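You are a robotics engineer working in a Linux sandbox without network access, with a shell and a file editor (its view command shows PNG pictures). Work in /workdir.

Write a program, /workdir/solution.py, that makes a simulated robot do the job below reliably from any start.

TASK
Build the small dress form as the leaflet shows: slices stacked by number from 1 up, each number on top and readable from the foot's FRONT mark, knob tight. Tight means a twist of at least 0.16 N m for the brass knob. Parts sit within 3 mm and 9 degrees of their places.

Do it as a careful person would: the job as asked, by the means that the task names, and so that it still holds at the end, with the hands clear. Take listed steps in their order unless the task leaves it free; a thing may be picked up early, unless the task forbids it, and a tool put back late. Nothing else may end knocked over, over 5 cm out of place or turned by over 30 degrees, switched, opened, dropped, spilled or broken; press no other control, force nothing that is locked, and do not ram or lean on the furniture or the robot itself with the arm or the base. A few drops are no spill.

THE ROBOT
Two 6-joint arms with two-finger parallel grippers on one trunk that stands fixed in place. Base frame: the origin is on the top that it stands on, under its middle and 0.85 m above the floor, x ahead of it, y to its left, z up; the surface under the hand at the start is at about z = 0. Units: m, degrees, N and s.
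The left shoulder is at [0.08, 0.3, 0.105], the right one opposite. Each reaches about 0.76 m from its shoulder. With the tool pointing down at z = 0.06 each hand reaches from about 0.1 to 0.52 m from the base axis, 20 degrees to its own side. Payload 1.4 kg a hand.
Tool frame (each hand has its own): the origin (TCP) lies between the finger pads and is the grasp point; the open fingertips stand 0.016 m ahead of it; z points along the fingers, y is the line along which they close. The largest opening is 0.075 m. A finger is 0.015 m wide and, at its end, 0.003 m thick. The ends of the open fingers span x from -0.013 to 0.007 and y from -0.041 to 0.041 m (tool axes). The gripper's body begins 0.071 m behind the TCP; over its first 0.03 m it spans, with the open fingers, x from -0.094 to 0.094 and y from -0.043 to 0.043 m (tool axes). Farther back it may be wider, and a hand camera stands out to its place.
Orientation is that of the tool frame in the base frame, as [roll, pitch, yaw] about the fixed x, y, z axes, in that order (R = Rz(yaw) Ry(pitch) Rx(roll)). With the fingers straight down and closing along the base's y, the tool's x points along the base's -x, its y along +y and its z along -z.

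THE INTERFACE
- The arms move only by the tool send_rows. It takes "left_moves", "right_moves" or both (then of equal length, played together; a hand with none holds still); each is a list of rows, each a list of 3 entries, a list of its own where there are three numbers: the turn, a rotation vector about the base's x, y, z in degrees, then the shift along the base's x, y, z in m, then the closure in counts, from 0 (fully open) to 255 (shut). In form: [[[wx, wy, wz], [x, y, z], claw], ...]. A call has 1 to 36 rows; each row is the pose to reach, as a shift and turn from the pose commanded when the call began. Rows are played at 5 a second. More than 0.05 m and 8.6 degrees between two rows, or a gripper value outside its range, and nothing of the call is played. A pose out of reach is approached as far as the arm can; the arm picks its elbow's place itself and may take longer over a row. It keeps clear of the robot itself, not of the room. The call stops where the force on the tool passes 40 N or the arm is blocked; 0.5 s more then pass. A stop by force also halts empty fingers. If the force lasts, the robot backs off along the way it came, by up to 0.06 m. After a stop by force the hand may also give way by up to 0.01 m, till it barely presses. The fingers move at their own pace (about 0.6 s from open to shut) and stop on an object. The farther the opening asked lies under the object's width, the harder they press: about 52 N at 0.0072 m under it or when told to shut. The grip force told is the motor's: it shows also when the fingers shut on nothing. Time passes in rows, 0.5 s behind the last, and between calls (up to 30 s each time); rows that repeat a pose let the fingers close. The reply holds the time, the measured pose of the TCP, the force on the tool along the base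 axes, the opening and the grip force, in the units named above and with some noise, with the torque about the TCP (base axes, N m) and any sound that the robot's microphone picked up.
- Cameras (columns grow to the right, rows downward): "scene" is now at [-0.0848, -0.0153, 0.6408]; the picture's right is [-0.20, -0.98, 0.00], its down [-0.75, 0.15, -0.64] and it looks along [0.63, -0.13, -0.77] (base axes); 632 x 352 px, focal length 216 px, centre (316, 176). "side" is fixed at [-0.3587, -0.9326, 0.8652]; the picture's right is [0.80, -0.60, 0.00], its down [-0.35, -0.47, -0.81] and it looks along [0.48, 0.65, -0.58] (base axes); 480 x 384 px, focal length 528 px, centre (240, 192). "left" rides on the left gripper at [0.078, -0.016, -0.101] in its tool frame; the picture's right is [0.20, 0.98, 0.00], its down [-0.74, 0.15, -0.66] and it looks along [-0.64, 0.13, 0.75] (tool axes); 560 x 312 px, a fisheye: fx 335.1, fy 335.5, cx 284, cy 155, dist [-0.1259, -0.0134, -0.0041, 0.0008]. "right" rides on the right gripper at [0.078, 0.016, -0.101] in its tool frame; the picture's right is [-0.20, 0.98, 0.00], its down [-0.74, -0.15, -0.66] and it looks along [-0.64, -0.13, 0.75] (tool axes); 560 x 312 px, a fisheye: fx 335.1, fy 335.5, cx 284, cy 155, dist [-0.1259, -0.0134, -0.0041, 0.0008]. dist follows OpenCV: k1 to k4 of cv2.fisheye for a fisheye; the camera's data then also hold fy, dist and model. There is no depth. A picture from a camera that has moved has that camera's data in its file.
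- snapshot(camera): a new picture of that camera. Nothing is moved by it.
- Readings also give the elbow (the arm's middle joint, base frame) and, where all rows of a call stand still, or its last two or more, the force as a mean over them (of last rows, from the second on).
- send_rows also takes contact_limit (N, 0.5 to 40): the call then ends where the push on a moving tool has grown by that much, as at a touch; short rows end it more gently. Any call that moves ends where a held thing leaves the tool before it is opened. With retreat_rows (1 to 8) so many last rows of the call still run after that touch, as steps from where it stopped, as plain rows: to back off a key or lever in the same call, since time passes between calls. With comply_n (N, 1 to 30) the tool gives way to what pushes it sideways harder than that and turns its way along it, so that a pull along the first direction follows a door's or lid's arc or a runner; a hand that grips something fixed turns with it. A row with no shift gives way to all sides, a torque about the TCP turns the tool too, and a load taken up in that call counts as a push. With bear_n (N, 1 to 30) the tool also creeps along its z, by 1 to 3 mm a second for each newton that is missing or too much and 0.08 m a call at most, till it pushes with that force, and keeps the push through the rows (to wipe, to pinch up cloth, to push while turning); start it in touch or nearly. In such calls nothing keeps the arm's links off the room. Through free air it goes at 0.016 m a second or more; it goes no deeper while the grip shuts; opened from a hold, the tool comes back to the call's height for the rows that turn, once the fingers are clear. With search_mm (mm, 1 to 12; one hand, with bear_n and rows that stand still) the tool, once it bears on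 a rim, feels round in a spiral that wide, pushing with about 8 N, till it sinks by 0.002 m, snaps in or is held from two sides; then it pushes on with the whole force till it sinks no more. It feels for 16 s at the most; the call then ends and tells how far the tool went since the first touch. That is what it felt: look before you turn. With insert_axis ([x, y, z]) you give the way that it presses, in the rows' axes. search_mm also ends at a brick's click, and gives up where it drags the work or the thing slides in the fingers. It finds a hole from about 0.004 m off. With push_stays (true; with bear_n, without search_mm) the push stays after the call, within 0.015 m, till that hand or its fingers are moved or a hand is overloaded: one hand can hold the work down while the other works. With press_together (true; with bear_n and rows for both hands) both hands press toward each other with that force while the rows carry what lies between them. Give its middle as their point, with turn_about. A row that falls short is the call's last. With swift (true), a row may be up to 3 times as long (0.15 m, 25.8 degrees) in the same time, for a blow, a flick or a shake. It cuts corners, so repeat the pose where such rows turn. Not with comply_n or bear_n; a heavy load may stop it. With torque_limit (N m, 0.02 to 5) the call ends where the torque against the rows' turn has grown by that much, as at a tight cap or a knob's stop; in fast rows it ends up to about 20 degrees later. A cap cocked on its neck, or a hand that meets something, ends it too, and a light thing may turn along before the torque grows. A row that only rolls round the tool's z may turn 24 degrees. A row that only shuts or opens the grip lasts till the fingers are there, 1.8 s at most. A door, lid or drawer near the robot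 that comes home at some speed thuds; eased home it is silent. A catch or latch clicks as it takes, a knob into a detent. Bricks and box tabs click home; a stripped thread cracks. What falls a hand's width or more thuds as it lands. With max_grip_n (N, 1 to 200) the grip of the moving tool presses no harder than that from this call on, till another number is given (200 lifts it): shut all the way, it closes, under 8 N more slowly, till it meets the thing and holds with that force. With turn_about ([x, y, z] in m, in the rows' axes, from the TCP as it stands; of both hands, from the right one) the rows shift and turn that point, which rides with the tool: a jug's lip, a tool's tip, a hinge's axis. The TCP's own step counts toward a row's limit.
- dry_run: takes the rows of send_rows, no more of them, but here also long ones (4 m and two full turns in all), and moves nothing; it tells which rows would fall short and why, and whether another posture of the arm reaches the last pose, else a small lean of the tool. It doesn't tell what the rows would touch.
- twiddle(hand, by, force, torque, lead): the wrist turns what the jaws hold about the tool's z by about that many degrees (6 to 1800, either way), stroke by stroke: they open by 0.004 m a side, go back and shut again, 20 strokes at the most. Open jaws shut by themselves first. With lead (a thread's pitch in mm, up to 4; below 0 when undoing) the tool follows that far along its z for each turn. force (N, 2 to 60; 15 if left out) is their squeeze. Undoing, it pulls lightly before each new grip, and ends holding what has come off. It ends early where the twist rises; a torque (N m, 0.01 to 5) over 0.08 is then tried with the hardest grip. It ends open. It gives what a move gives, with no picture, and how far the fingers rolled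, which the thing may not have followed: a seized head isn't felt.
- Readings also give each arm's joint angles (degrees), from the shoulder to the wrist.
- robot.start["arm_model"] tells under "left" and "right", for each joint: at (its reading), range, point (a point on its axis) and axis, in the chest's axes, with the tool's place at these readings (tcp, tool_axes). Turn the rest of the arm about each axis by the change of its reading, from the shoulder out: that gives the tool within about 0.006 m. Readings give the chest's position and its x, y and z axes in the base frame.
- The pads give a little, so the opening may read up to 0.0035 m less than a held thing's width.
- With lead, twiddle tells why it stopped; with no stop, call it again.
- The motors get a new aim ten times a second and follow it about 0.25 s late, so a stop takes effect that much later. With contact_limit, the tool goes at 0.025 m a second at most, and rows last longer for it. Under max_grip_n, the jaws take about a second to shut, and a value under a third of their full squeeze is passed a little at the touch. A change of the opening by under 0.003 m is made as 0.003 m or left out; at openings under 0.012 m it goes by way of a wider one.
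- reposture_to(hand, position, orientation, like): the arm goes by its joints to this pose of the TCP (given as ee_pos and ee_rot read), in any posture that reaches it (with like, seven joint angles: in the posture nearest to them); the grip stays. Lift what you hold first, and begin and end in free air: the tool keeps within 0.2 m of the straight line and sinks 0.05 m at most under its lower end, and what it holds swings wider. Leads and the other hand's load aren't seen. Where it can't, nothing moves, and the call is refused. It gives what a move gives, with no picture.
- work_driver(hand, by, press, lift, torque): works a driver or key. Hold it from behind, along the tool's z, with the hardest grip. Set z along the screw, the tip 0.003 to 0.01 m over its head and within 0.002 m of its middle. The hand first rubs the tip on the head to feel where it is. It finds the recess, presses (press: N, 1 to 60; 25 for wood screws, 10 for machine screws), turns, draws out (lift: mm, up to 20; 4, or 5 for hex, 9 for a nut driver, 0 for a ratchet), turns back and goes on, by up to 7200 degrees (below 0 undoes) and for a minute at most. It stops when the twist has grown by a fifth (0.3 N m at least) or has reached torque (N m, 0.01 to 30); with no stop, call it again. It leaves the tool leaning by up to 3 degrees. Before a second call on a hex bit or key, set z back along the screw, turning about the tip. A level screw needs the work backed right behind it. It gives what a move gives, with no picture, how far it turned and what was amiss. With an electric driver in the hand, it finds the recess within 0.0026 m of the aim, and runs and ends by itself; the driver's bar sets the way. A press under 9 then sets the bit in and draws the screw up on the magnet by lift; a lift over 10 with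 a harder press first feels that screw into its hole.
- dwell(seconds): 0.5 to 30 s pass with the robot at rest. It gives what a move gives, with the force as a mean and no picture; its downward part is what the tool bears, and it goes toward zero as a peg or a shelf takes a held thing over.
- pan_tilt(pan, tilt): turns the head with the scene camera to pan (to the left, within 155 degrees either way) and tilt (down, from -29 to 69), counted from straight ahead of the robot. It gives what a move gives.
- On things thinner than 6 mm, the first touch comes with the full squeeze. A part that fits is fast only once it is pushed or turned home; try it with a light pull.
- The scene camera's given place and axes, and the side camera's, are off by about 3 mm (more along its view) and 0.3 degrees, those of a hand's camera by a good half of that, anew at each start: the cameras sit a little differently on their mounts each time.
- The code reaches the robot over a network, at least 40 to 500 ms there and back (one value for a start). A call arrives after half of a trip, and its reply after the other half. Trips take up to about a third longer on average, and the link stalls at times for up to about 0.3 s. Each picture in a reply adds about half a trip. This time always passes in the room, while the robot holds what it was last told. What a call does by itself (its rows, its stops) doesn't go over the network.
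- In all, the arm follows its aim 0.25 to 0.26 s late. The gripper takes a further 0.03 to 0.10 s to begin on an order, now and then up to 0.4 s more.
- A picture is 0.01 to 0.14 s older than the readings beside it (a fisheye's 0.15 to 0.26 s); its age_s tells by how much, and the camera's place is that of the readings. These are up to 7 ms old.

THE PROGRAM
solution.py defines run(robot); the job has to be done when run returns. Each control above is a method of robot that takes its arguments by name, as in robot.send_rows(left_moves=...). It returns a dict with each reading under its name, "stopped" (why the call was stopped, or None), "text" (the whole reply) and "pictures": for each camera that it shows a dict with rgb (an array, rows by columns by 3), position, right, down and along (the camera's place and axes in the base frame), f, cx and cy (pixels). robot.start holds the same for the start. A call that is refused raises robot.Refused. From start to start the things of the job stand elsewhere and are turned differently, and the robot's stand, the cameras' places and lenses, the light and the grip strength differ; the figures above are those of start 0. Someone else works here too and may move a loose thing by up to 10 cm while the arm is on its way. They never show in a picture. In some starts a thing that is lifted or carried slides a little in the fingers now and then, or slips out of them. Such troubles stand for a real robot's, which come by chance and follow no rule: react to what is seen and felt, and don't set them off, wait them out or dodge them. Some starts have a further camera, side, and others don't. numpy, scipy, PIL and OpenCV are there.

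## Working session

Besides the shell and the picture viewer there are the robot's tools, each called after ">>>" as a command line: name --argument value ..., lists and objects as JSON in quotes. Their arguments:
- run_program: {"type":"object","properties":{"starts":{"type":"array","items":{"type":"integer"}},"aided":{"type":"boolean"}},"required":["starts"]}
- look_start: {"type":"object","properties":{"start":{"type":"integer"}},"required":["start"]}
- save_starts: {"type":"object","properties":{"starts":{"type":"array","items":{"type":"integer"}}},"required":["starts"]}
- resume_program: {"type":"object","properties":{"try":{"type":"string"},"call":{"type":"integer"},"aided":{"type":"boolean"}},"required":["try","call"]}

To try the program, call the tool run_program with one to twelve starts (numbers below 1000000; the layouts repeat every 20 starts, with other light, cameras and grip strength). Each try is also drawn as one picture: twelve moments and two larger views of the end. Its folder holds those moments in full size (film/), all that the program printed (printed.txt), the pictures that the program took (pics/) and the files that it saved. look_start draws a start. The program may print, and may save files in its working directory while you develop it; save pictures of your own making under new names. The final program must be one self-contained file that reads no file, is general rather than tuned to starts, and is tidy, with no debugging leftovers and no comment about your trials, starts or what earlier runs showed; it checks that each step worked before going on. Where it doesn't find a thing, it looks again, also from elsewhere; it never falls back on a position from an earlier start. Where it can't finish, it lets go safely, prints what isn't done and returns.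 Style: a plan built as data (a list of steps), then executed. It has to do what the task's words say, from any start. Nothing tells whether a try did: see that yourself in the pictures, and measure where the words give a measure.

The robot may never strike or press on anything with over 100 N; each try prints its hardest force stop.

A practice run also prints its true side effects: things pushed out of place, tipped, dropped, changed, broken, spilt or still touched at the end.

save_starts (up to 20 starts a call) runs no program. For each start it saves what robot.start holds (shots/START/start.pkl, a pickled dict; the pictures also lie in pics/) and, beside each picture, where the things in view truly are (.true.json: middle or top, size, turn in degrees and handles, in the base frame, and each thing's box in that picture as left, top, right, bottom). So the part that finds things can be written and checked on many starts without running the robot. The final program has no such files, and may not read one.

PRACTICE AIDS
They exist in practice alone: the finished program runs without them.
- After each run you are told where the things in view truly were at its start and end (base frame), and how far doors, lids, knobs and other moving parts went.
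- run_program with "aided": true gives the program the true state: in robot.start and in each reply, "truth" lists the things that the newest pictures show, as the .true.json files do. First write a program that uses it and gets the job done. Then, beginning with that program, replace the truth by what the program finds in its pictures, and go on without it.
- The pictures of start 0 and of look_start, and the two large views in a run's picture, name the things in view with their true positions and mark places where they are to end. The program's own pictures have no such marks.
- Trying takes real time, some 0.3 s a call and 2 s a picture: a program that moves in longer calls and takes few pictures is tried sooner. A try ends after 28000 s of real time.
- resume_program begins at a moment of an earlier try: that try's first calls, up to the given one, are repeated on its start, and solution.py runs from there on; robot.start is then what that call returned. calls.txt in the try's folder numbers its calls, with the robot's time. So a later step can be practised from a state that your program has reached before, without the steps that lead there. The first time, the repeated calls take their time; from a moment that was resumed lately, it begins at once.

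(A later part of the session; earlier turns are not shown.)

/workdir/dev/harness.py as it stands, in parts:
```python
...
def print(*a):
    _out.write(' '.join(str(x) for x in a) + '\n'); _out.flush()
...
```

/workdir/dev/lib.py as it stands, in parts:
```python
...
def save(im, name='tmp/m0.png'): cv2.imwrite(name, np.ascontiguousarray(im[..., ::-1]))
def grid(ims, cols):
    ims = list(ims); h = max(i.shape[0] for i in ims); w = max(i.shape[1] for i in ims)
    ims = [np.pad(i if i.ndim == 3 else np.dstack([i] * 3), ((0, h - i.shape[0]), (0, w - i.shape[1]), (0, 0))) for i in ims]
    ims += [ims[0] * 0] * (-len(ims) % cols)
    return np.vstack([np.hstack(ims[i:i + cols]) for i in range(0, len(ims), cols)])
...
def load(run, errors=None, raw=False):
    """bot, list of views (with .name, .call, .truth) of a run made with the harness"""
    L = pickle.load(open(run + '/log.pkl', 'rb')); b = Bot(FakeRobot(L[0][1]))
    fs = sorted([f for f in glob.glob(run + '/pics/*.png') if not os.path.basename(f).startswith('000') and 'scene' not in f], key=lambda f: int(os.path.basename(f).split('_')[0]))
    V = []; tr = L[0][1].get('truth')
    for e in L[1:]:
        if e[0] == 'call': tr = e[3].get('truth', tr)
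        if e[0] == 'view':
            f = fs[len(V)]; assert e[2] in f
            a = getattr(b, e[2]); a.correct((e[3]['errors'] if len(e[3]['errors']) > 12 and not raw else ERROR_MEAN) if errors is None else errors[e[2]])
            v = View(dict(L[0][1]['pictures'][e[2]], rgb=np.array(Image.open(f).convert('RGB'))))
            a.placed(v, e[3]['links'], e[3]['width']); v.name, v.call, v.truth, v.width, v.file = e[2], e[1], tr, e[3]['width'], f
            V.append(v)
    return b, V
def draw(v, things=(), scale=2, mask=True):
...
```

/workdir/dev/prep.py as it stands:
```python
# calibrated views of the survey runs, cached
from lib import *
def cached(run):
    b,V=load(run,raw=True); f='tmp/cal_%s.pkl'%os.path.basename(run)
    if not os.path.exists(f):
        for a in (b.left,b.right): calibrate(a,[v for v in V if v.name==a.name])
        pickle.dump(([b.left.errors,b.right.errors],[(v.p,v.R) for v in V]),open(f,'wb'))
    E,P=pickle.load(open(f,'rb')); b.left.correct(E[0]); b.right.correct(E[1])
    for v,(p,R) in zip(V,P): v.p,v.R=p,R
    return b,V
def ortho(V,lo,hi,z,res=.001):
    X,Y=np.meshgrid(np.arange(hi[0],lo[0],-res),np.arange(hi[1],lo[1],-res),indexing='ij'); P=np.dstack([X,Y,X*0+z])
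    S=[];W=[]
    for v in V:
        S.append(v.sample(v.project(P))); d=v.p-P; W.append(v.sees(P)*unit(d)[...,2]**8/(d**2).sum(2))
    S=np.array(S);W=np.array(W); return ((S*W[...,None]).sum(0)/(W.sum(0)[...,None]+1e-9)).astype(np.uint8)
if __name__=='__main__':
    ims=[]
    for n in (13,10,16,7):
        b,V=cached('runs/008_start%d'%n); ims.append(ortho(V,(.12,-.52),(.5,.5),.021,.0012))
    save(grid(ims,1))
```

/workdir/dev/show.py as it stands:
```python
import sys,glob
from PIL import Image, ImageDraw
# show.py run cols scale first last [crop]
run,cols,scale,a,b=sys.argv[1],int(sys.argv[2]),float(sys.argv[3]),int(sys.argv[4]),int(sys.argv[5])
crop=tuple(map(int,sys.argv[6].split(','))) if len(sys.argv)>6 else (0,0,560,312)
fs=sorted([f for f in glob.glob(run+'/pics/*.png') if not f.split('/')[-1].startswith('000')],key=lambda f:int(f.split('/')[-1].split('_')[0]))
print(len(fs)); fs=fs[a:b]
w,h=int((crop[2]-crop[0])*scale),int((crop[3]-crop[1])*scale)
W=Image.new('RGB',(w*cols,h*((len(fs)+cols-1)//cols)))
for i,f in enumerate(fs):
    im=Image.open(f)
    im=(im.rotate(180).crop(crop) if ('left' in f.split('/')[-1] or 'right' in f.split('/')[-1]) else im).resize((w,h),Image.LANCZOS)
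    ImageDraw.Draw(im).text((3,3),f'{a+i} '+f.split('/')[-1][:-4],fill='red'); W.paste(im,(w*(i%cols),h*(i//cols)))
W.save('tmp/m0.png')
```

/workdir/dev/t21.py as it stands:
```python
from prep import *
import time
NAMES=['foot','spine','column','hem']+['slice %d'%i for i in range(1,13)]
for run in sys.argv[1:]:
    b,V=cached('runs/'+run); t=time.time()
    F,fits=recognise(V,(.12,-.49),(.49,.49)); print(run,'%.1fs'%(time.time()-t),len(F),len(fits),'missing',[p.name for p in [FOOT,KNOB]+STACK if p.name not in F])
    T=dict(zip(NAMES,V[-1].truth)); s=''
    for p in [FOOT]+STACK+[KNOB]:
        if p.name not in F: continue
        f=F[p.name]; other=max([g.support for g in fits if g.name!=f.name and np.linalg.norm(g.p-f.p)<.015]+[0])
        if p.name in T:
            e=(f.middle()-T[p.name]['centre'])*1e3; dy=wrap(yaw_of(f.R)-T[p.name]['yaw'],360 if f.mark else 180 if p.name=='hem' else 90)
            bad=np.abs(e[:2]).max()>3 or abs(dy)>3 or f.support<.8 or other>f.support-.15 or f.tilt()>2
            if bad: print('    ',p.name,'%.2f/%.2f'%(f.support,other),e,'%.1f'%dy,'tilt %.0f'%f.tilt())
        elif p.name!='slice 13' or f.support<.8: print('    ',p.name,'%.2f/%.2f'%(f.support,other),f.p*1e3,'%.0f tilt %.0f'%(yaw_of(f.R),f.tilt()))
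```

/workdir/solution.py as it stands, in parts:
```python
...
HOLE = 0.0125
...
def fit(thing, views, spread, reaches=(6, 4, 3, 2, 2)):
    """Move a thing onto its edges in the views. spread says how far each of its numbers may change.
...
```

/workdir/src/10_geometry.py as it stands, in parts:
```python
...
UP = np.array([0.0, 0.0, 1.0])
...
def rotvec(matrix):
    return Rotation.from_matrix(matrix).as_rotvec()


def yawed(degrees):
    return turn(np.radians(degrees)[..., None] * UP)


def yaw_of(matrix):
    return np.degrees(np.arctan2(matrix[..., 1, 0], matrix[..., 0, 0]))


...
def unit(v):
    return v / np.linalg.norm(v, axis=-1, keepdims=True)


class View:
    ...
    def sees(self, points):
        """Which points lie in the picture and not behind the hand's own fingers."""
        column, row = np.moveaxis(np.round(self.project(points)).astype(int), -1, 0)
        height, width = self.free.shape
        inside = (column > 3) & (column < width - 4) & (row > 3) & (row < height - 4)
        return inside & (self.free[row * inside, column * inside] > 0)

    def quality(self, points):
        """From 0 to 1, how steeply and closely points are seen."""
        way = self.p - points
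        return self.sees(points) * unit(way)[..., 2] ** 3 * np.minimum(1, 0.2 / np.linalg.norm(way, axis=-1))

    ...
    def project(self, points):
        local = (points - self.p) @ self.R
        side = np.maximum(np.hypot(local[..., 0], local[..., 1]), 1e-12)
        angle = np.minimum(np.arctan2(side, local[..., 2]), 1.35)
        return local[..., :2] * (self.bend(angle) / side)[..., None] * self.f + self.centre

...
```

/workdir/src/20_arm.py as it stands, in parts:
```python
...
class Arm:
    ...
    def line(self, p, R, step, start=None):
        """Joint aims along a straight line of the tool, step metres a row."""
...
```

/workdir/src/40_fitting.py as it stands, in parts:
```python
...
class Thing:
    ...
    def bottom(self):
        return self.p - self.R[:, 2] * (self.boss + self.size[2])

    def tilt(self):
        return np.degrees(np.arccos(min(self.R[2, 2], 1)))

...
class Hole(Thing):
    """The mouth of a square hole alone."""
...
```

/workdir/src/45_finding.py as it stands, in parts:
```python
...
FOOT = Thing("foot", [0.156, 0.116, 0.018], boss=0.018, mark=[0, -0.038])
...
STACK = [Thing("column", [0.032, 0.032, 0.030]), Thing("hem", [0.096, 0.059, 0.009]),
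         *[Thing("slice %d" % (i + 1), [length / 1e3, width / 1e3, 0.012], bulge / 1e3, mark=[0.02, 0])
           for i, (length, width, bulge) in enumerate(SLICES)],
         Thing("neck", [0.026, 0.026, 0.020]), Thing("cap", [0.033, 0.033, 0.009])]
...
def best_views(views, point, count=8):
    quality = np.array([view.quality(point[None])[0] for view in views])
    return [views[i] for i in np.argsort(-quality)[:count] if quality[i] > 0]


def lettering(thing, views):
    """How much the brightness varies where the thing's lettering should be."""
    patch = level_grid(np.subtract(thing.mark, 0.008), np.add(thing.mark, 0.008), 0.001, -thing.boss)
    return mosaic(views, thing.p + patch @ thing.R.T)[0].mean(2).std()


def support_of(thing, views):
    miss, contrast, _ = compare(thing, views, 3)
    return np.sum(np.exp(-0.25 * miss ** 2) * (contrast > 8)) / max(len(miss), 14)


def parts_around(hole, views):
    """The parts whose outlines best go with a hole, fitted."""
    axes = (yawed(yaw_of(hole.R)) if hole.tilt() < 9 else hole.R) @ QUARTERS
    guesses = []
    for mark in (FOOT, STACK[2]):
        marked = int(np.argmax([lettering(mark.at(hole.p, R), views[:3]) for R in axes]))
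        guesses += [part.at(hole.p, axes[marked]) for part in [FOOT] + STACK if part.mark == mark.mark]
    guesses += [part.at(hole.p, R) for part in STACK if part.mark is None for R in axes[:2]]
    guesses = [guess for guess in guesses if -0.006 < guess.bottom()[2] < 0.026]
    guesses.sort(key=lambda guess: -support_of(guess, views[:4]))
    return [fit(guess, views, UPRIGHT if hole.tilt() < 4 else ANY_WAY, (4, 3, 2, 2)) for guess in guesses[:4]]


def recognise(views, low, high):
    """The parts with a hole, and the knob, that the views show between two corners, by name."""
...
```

View /workdir/tmp/m0.png

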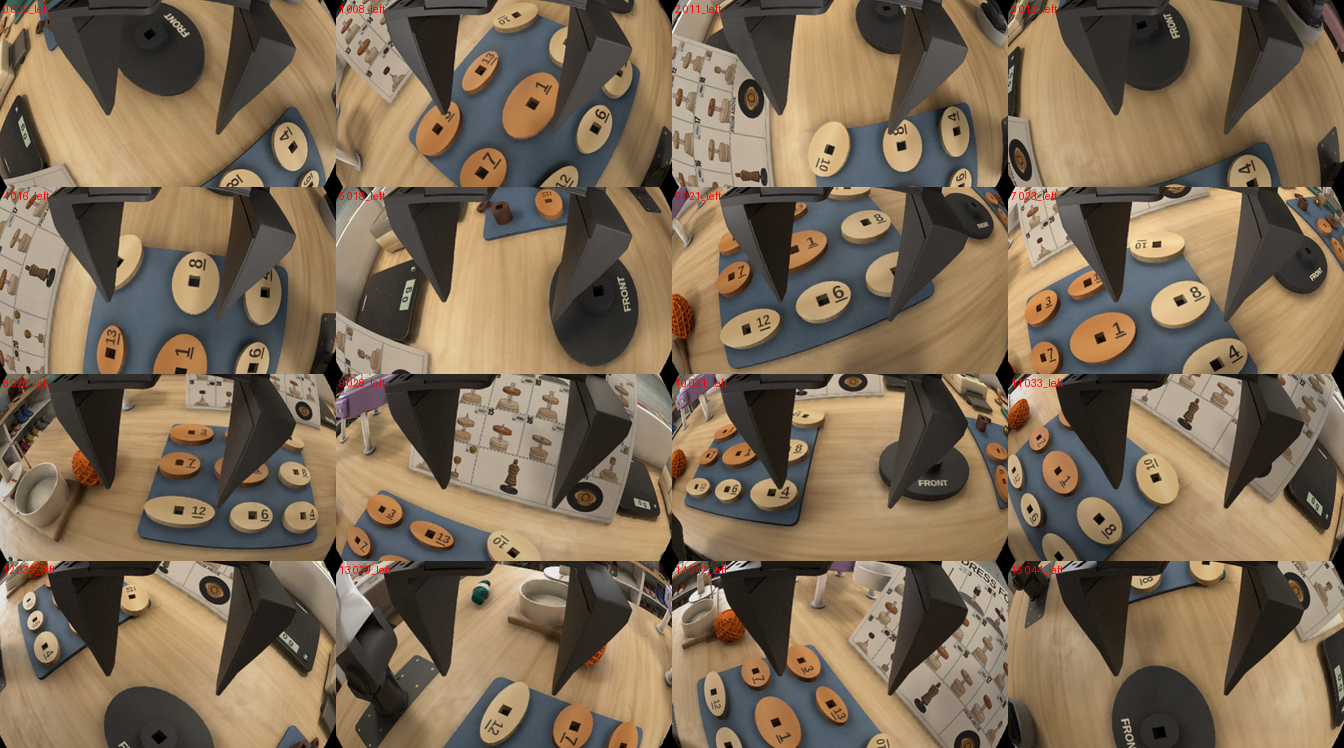

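```bash
cd /workdir; python3 - <<'E'
s=open('src/45_finding.py').read()
s=s.replace("mark=[0.02, 0]","mark=[0.017, 0]")
s=s.replace("np.subtract(thing.mark, 0.008), np.add(thing.mark, 0.008)","np.subtract(thing.mark, 0.007), np.add(thing.mark, 0.007)")
old=s[s.index("    guesses = []\n"):s.index("    guesses = [guess for guess in guesses if")]
new='''    guesses = []
    for part in [FOOT] + STACK:
        for R in axes[:2]:
            guesses.append(part.at(hole.p, R))
'''
s=s.replace(old,'''    guesses = [part.at(hole.p, R) for part in [FOOT] + STACK for R in axes[:4 if part.bulge else 2]]
''')
s=s.replace('''    return [fit(guess, views, UPRIGHT if hole.tilt() < 4 else ANY_WAY, (4, 3, 2, 2)) for guess in guesses[:4]]''','''    spread = UPRIGHT if hole.tilt() < 4 else ANY_WAY
    return [fit(readable(guess, views), views, spread, (4, 3, 2, 2)) for guess in guesses[:4]]''')
s=s.replace('''def support_of''','''def readable(thing, views):
    """A thing, turned end for end if its lettering is on the other side."""
    ways = [thing, thing.at(thing.p, thing.R @ QUARTERS[2])]
    return max(ways, key=lambda way: lettering(way, views)) if thing.mark else thing


def support_of''')
open('src/45_finding.py','w').write(s)
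s=open('dev/t21.py').read()
s=s.replace("    F,fits=recognise(V,(.12,-.49),(.49,.49));","    F,fits=recognise([v for v in V if v.name=='left'],(.12,-.08),(.49,.49)); fl=F['foot']; F2,fits2=recognise([v for v in V if v.name=='right'],(.12,-.49),(.49,.04)); F.update(F2); fits+=fits2; print('   feet %.2f %.2f'%(fl.support,F['foot'].support),fl.bottom()*1e3,F['foot'].bottom()*1e3,yaw_of(fl.R),yaw_of(F['foot'].R));")
s=s.replace("np.abs(e[:2]).max()>3","np.abs(e[:2]).max()>6")
open('dev/t21.py','w').write(s)
E
(python3 dev/t21.py 017_start10{3,4,7,9} 008_start7 > tmp/a.txt 2>&1 &  python3 dev/t21.py 017_start11{1,6,8} 008_start{10,13,16} > tmp/b.txt 2>&1; wait); cat tmp/a.txt tmp/b.txt
```

```text
   feet 0.78 0.84 [281.95 -41.2   -3.19] [273.8  -37.62   0.29] -91.66478213507854 -92.27163823484342
017_start103 10.3s 19 144 missing []
     slice 12 0.54/0.64 [-102.08 -418.42    7.97] 163.0 tilt 25
     neck 0.98/0.39 [ 304.17 -433.22   28.24] 0 tilt 0
     cap 0.89/0.46 [ 437.84 -282.68   14.88] 20 tilt 22
     knob 0.78/0.00 [ 388.96 -356.18   32.19] 0 tilt 0
   feet 0.75 0.85 [270.54 -32.69  -1.69] [269.9  -31.83   1.11] -88.93556634466344 -88.04434675867462
017_start104 8.5s 19 106 missing []
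     neck 0.98/0.49 [ 349.43 -455.72   29.02] -17 tilt 0
     cap 0.99/0.40 [ 375.48 -290.64   18.84] -9 tilt 0
     knob 0.83/0.00 [ 389.65 -356.47   32.91] -0 tilt 0
   feet 0.76 0.89 [271.59 -22.8   -2.06] [271.54 -23.43  -2.74] -88.99797125656838 -87.84806672964105
017_start107 8.0s 19 110 missing []
     column 0.59/0.53 [ 2.74 -1.37 -0.31] -3.9 tilt 26
     neck 0.87/0.40 [ 285.84 -454.89   26.32] 130 tilt 0
     cap 0.94/0.44 [ 415.57 -294.11   16.21] 14 tilt 0
     knob 0.83/0.00 [ 403.12 -377.71   29.92] 0 tilt 0
   feet 0.79 0.90 [285.38 -19.64  -0.91] [280.14 -21.32   1.98] -89.2733532918496 -89.2396388606118
017_start109 7.6s 19 106 missing []
     slice 3 0.98/0.84 [-0.07  0.46  0.28] 0.1 tilt 0
     neck 0.99/0.45 [ 364.68 -425.18   28.87] 75 tilt 1
     cap 0.97/0.40 [ 306.09 -435.85   18.08] 113 tilt 1
     knob 0.81/0.00 [ 382.87 -337.28   32.14] -0 tilt 0
   feet 0.80 0.94 [272.48 -22.69  -0.72] [272.28 -23.96  -0.85] -87.9798710526733 -88.05064794499965
008_start7 9.3s 18 94 missing ['column']
     slice 4 0.79/0.57 [-24.73 -16.39   0.04] 175.7 tilt 0
     neck 0.99/0.47 [ 285.71 -454.5    27.47] 41 tilt 0
     cap 0.98/0.42 [ 415.05 -293.88   17.59] 13 tilt 0
     knob 0.83/0.00 [ 402.23 -376.88   31.74] 0 tilt 0
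   feet 0.74 0.84 [271.89 -26.44  -0.38] [271.55 -25.81   1.29] -90.9817321193841 -91.77098770847253
017_start111 7.7s 19 102 missing []
     slice 3 0.93/0.80 [-0.5   1.03  0.68] 0.4 tilt 0
     neck 0.87/0.47 [ 353.56 -454.4    28.88] -1 tilt 1
     cap 0.97/0.41 [ 423.04 -299.89   16.88] 74 tilt 2
     knob 0.72/0.00 [ 389.2  -355.9    31.65] -0 tilt 0
   feet 0.79 0.76 [277.29 -38.18  -2.82] [273.98 -37.06   1.02] -90.6451554929287 -89.61343489602706
017_start116 8.6s 19 112 missing []
     foot 0.76/0.38 [-2.02 -0.06 -7.98] 1.4 tilt 0
     slice 3 0.95/0.84 [ 0.59  1.71 -0.88] -0.3 tilt 1
     neck 0.73/0.44 [ 442.47 -228.53   23.03] 93 tilt 37
     cap 0.99/0.42 [ 397.25 -306.48   17.74] 45 tilt 0
     knob 0.88/0.00 [ 372.54 -373.55   31.79] 0 tilt 0
   feet 0.86 0.62 [281.74 -20.03  -2.47] [280.66 -21.07   2.03] -90.32075711068734 -89.0728245417064
017_start118 9.1s 19 120 missing []
     foot 0.62/0.38 [-4.34 -1.07 -6.97] 0.9 tilt 0
     column 0.87/0.50 [-1.74  1.26  1.77] 2.5 tilt 25
     slice 3 0.97/0.82 [ 1.79  1.38 -2.82] -0.4 tilt 0
     neck 0.93/0.46 [ 333.12 -447.     30.6 ] 65 tilt 0
     cap 0.94/0.36 [ 376.79 -280.84   19.87] 19 tilt 0
     knob 0.85/0.00 [ 403.58 -344.07   33.13] 0 tilt 0
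   feet 0.76 0.96 [286.9  -21.22  -0.88] [287.03 -19.04  -0.21] -89.24964866467626 -90.00320379880871
008_start10 10.0s 19 102 missing []
     neck 0.94/0.44 [ 303.34 -433.26   29.6 ] 89 tilt 0
     cap 0.99/0.39 [ 397.09 -273.21   17.64] 4 tilt 1
     knob 0.79/0.00 [ 389.28 -357.14   32.02] -0 tilt 0
   feet 0.74 0.90 [272.94 -27.4    1.37] [274.79 -28.08   1.46] -82.79571356883211 -83.13071854675911
008_start13 9.7s 19 94 missing []
     neck 0.98/0.35 [ 289.26 -429.5    29.51] -22 tilt 0
     cap 1.00/0.39 [ 389.8  -288.78   17.97] -1 tilt 0
     knob 0.86/0.00 [ 389.48 -356.83   32.26] 0 tilt 0
   feet 0.83 0.91 [277.42 -37.19  -0.06] [274.16 -37.19   1.38] -90.23580170857358 -90.88671869400676
008_start16 9.5s 19 98 missing []
     neck 0.79/0.37 [ 441.86 -229.36   25.01] 5 tilt 31
     cap 1.00/0.40 [ 397.35 -307.28   17.96] 45 tilt 0
     knob 0.78/0.00 [ 372.33 -374.31   32.28] 0 tilt 0
```

```bash
cd /workdir; cat > dev/t23.py <<'E'
from prep import *
from scipy.optimize import minimize
ims=[]
for n in (118,116,103,104):
    b,V=cached('runs/017_start%d'%n); V=[v for v in V if v.name=='right']
    F,fits=recognise(V,(.2,-.1),(.35,.04)); f=F['foot']; W=best_views(V,f.p)
    print(n,[round(float(support_of(f,[v])),2) for v in W],[round(float(v.quality(f.p[None])[0]),2) for v in W])
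    g=fit(f,W,ANY_WAY); print('   any',g.support,g.p*1e3,np.degrees(rotvec(g.R@yawed(-yaw_of(g.R)))),f.support,f.p*1e3)
    h=fit(Hole('h',[HOLE]*3).at(f.p,f.R),W,UPRIGHT); print('   hole',h.support,h.p*1e3,yaw_of(h.R))
    if n==118: ims=[draw(v,[f],1.3) for v in W[:4]]
save(grid(ims,2))
E
python3 dev/t23.py
```

```text
118 [0.72, 0.79, 0.8, 0.85, 0.84, 0.81] [0.63, 0.62, 0.29, 0.2, 0.07, 0.06]
   any 0.7290969899665551 [280.82 -21.03  38.35] [-1.05  1.29 -0.01] 0.6198630136986302 [280.66 -21.07  38.03]
   hole 0.8421052631578947 [280.21 -22.4   39.51] -89.18304757718282
116 [0.91, 0.86, 0.85, 0.86, 0.87, 0.81, 0.87] [0.98, 0.76, 0.62, 0.34, 0.17, 0.12, 0.12]
   any 0.7586206896551724 [274.11 -36.99  37.07] [-0.1   0.58 -0.  ] 0.7647058823529411 [273.98 -37.06  37.02]
   hole 0.9196428571428571 [273.95 -37.4   37.44] -91.53381635737036
103 [0.93, 0.95, 0.95, 0.85, 0.84, 0.93, 0.9] [0.78, 0.76, 0.66, 0.21, 0.09, 0.06, 0.06]
   any 0.8830769230769231 [273.96 -37.59  36.49] [-0.58  0.65 -0.  ] 0.8404907975460123 [273.8  -37.62  36.29]
   hole 1.0 [273.86 -37.75  36.62] -92.47389325407077
104 [0.95, 0.94, 0.9, 0.86, 0.89, 0.84] [0.88, 0.88, 0.65, 0.5, 0.13, 0.08]
   any 0.8773946360153256 [269.88 -31.66  37.18] [-0.54 -0.07  0.  ] 0.8549618320610687 [269.9  -31.83  37.11]
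   hole 0.9555555555555556 [269.77 -31.96  37.85] -88.3519059988222
```

View /workdir/tmp/m0.png

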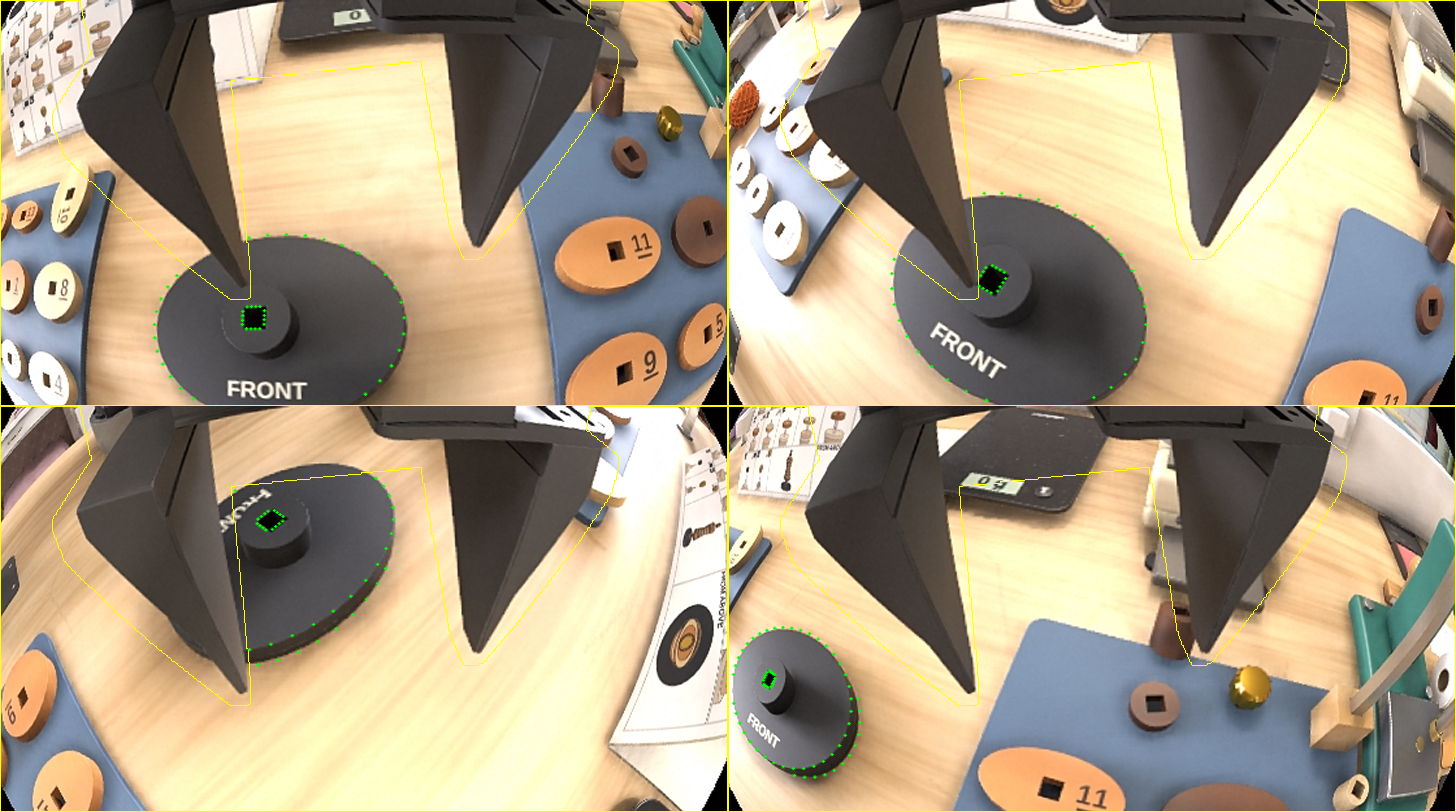

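```bash
cd /workdir; python3 - <<'E'
import json,glob,numpy as np
S=[]
for n in range(20):
    T=json.load(open(glob.glob('shots/%d/pics/000_scene*.true.json'%n)[0]))
    T=T if isinstance(T,list) else T.get('things',T)
    S.append([t['size'] for t in T]); print(len(T),T[0]['centre'],T[0]['yaw'],T[1]['centre'],T[1]['yaw'],end=' | ')
S=np.array([s for s in S if len(s)==16]); print(S.shape,np.ptp(S,axis=0).max())
E
cat runs/016_start13/out.txt | cut -c1-200 | head -30; ls runs/016_start13/pics | head -40; python3 dev/show.py runs/015_start13 3 0.85 0 12
```

```text
16 [0.285, -0.02, 0.018] -90.0 [0.39, -0.427, 0.142] -90.0 | 16 [0.27, -0.027, 0.018] -83.0 [0.39, -0.427, 0.142] -90.0 | 16 [0.285, -0.02, 0.018] -90.0 [0.39, -0.427, 0.142] -90.0 | 16 [0.274, -0.038, 0.018] -92.0 [0.39, -0.427, 0.142] -90.0 | 16 [0.271, -0.032, 0.018] -89.0 [0.39, -0.427, 0.142] -90.0 | 16 [0.274, -0.038, 0.018] -91.0 [0.39, -0.427, 0.142] -90.0 | 16 [0.272, -0.023, 0.018] -91.0 [0.39, -0.427, 0.142] -90.0 | 16 [0.272, -0.024, 0.018] -88.0 [0.39, -0.427, 0.142] -90.0 | 16 [0.272, -0.021, 0.018] -89.0 [0.39, -0.427, 0.142] -90.0 | 16 [0.285, -0.02, 0.018] -90.0 [0.399, -0.42, 0.142] -88.0 | 16 [0.285, -0.02, 0.018] -90.0 [0.39, -0.427, 0.142] -90.0 | 16 [0.272, -0.027, 0.018] -91.0 [0.39, -0.427, 0.142] -90.0 | 16 [0.276, -0.039, 0.018] -91.0 [0.39, -0.427, 0.142] -90.0 | 16 [0.274, -0.029, 0.018] -84.0 [0.39, -0.427, 0.142] -90.0 | 16 [0.285, -0.02, 0.018] -90.0 [0.39, -0.427, 0.142] -90.0 | 16 [0.271, -0.03, 0.018] -84.0 [0.39, -0.427, 0.142] -90.0 | 16 [0.276, -0.037, 0.018] -91.0 [0.39, -0.427, 0.142] -90.0 | 16 [0.279, -0.033, 0.018] -86.0 [0.39, -0.427, 0.142] -90.0 | 16 [0.285, -0.02, 0.018] -90.0 [0.39, -0.427, 0.142] -90.0 | 16 [0.276, -0.03, 0.018] -92.0 [0.39, -0.427, 0.142] -90.0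 | (20, 16, 3) 0.0
50 20 -22.0 [-0.11  0.18  0.22] [-0.5, -0.5, -0.8] [0.273, -0.027, 0.142] 1
50 16 -18.9 [-0.22  0.21  0.27] [-1.7, -0.8, -0.8] [0.273, -0.027, 0.142] 1
50 13 -13.5 [ 0.11 -0.12  0.02] [-1.3, -0.9, -1.3] [0.272, -0.026, 0.142] 2
50 10 -13.3 [-0.    0.11 -0.29] [0.4, -2.0, -0.4] [0.273, -0.026, 0.142] 2
50 7 -12.5 [-0.1   0.14 -0.53] [-0.1, -3.1, 0.0] [0.273, -0.025, 0.142] 2
50 4 -11.0 [-0.21  0.24 -0.79] [-0.4, -5.3, 0.1] [0.273, -0.024, 0.142] 2
50 1 -8.2 [-0.1   0.18 -0.98] [-0.5, -5.5, 0.8] [0.273, -0.022, 0.143] 3
50 -2 -4.6 [ 0.12  0.01 -1.03] [-0.8, -5.3, 0.0] [0.273, -0.02, 0.143] 4
50 -5 -0.5 [ 0.32  0.04 -0.71] [-0.5, -5.4, 0.7] [0.272, -0.018, 0.144] 5
52 20 -21.8 [ 0.26 -0.09  0.07] [-0.8, -1.2, -0.8] [0.274, -0.028, 0.142] 0
52 16 -17.7 [-0.09 -0.01  0.04] [1.3, -0.3, 1.3] [0.274, -0.028, 0.142] 0
52 13 -13.3 [ 0.02 -0.13  0.24] [-0.5, -0.5, -0.4] [0.274, -0.028, 0.142] 0
52 10 -10.5 [ 0.36 -0.34  0.18] [-0.7, -0.7, -0.2] [0.274, -0.027, 0.142] 1
52 7 -8.8 [ 0.01 -0.03  0.03] [-1.1, -1.3, -1.3] [0.273, -0.026, 0.142] 1
52 4 -8.8 [-0.1   0.25 -0.37] [-1.3, -2.5, -1.0] [0.274, -0.025, 0.142] 2
52 1 -7.2 [-0.1   0.37 -0.61] [-0.7, -4.6, 0.0] [0.274, -0.024, 0.142] 2
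52 -2 -4.7 [-0.1   0.3  -0.81] [-0.4, -5.1, 0.1] [0.274, -0.023, 0.142] 3
52 -5 -2.0 [ 0.02  0.17 -0.88] [-1.4, -5.2, -1.0] [0.274, -0.021, 0.143] 4
table 30 26 [ 0.42  1.   28.54] [ 0.31 -0.16 -0.02] [0.3, -0.9, -0.7]
table 30 23 [ 0.51  1.83 28.24] [ 0.63 -0.25  0.04] [1.4, -1.2, 1.0]
table 30 20 [ 1.    1.75 24.5 ] [ 0.42 -0.16 -0.03] [0.2, -0.1, 0.3]
table 30 17 [ 0.82  1.75 22.86] [ 0.53 -0.16  0.08] [-1.0, 0.2, 1.4]
table 30 14 [ 0.96  1.19 19.16] [ 0.33 -0.07  0.01] [-0.2, 0.1, 0.2]
table 30 11 [ 1.2   1.69 17.41] [ 0.54 -0.16 -0.04] [-0.3, -0.8, 2.1]
table 30 8 [ 0.82  1.85 17.33] [ 0.55 -0.17 -0.03] [-0.2, -1.7, 4.9]
table 50 24 [ 1.22  0.43 25.42] [ 0.18 -0.1   0.02] [-0.9, -0.1, -0.4]
table 50 21 [ 1.81  1.6  25.31] [ 0.28 -0.38 -0.17] [-0.5, 0.1, 1.2]
table 50 18 [ 1.09  2.02 22.83] [ 0.39 -0.24  0.11] [-0.8, -0.6, 1.1]
table 50 15 [ 0.53  1.01 18.86] [ 0.4  -0.18  0.08] [-1.0, -0.6, -0.3]
table 50 12 [ 1.65  1.12 16.29] [ 0.3  -0.17  0.04] [1.2, -0.4, 0.1]
232_right.json
232_right.png
237_right.json
237_right.png
239_right.json
239_right.png
241_right.json
241_right.png
243_right.json
243_right.png
245_right.json
245_right.png
247_right.json
247_right.png
249_right.json
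249_right.png
251_right.json
251_right.png
254_right.json
254_right.png
257_right.json
257_right.png
259_right.json
259_right.png
261_right.json
261_right.png
263_right.json
263_right.png
265_right.json
265_right.png
267_right.json
267_right.png
270_right.json
270_right.png
272_right.json
272_right.png
274_right.json
274_right.png
16
```

View /workdir/tmp/m0.png

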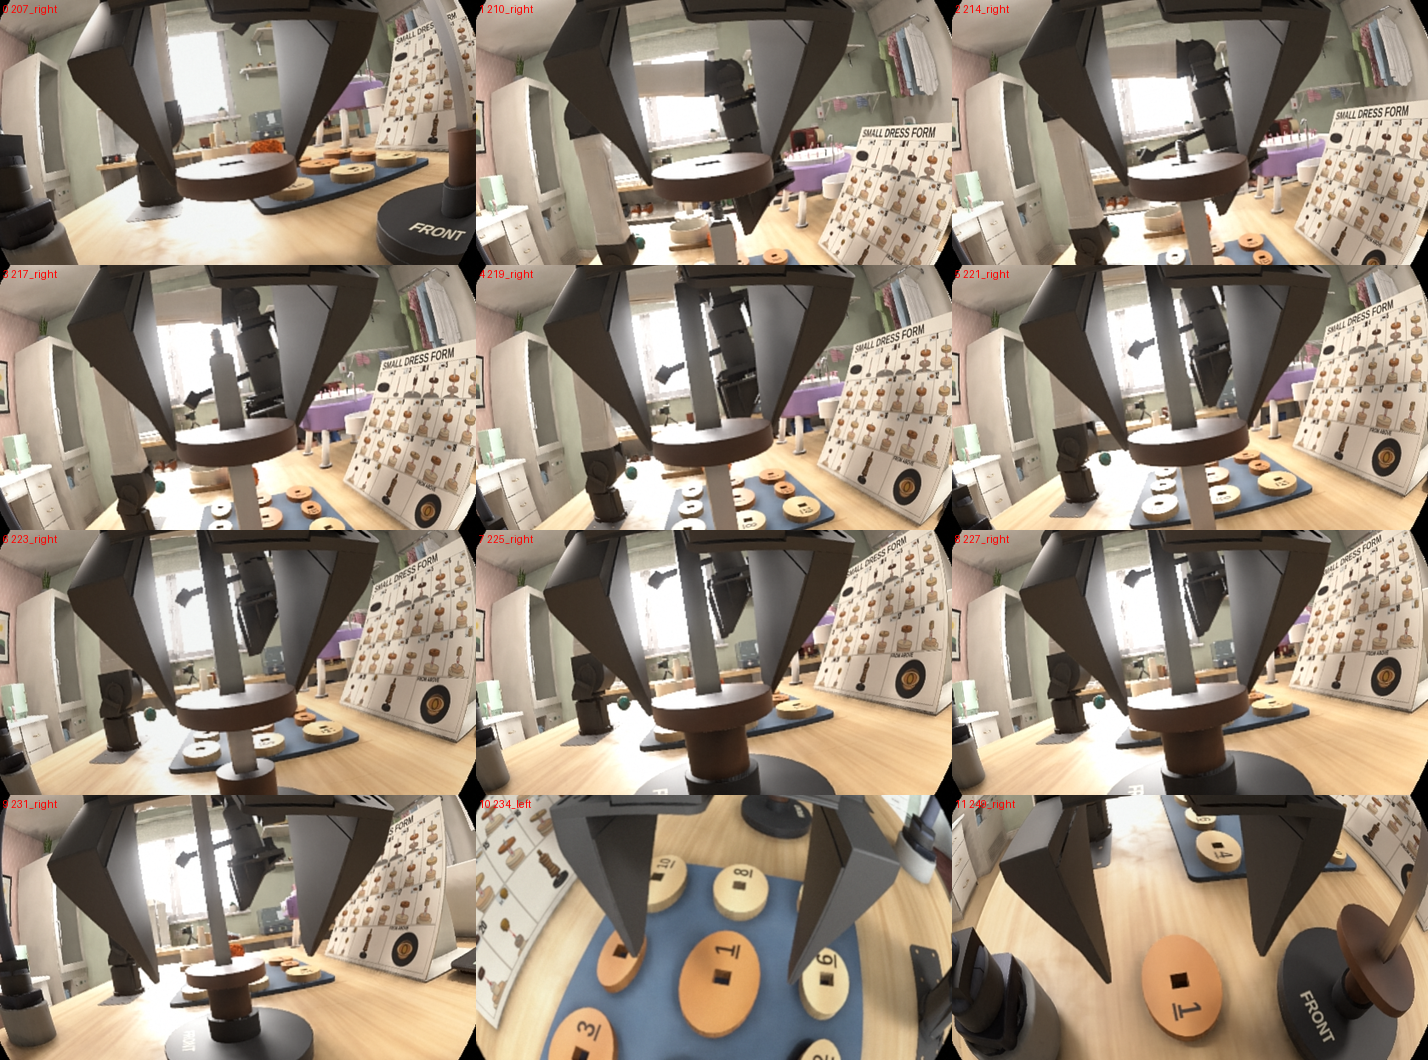

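```bash
cd /workdir; cat > dev/t24.py <<'E'
from lib import *
ims=[]
for run,idx in (('runs/015_start13',(1,3)),('runs/012_start13',range(0,30))):
    b,V=load(run)
    for i in idx:
        if i>=len(V): break
        v=V[i]; p=np.array([.2752,-.0282,.2625])
        if not v.sees(p[None])[0] or np.linalg.norm(v.p-p)>.26: continue
        r=.025; z=unit((p-v.p)*[1,1,0]); x=np.cross(z,UP); g=np.linspace(-r,r,250)
        P=p+g[None,:,None]*x-g[:,None,None]*UP
        im=cv2.remap(v.rgb,v.project(P).astype(np.float32),None,cv2.INTER_CUBIC)
        for k in range(0,250,25): cv2.line(im,(0,k),(8,k),(255,0,0)); cv2.line(im,(k,0),(k,8),(255,0,0))
        cv2.putText(im,'%d %.0f'%(i,(v.p-p)[2]*1e3),(12,240),0,.5,(255,0,0)); ims.append(im)
save(grid(ims[:10],5))
E
python3 dev/t24.py
```

```text
Traceback (most recent call last):
  File "/workdir/dev/t24.py", line 4, in <module>
    b,V=load(run)
        ~~~~^^^^^
  File "/workdir/dev/lib.py", line 34, in load
    f = fs[len(V)]; assert e[2] in f
                           ^^^^^^^^^
AssertionError
```

View /workdir/tmp/m0.png

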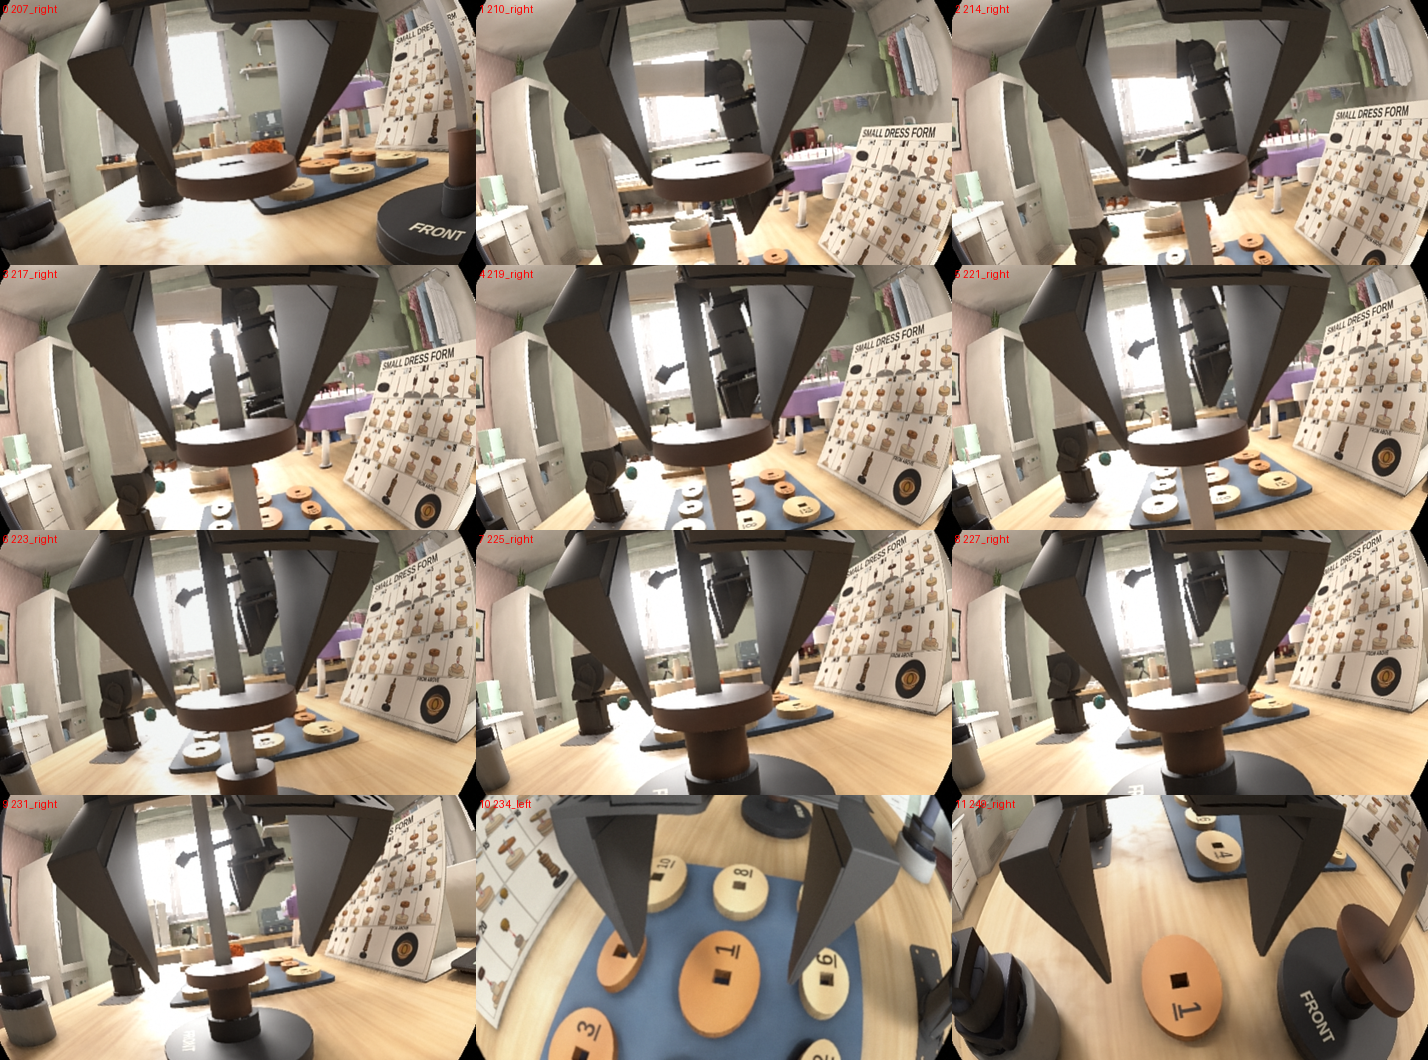

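```bash
cd /workdir; ls runs/012_start13/pics | grep png | tr '\n' ' '; python3 - <<'E'
s=open('dev/lib.py').read()
s=s.replace("    V = []; tr =","    fs = [f for f in fs if 'side' not in f]; fs = fs[len(fs) - sum(e[0] == 'view' for e in L):]\n    V = []; tr =")
open('dev/lib.py','w').write(s)
E
python3 dev/t24.py
```

```text
111_right.png 115_right.png 117_right.png 119_right.png 121_right.png 124_right.png 138_right.png 146_right.png 
```

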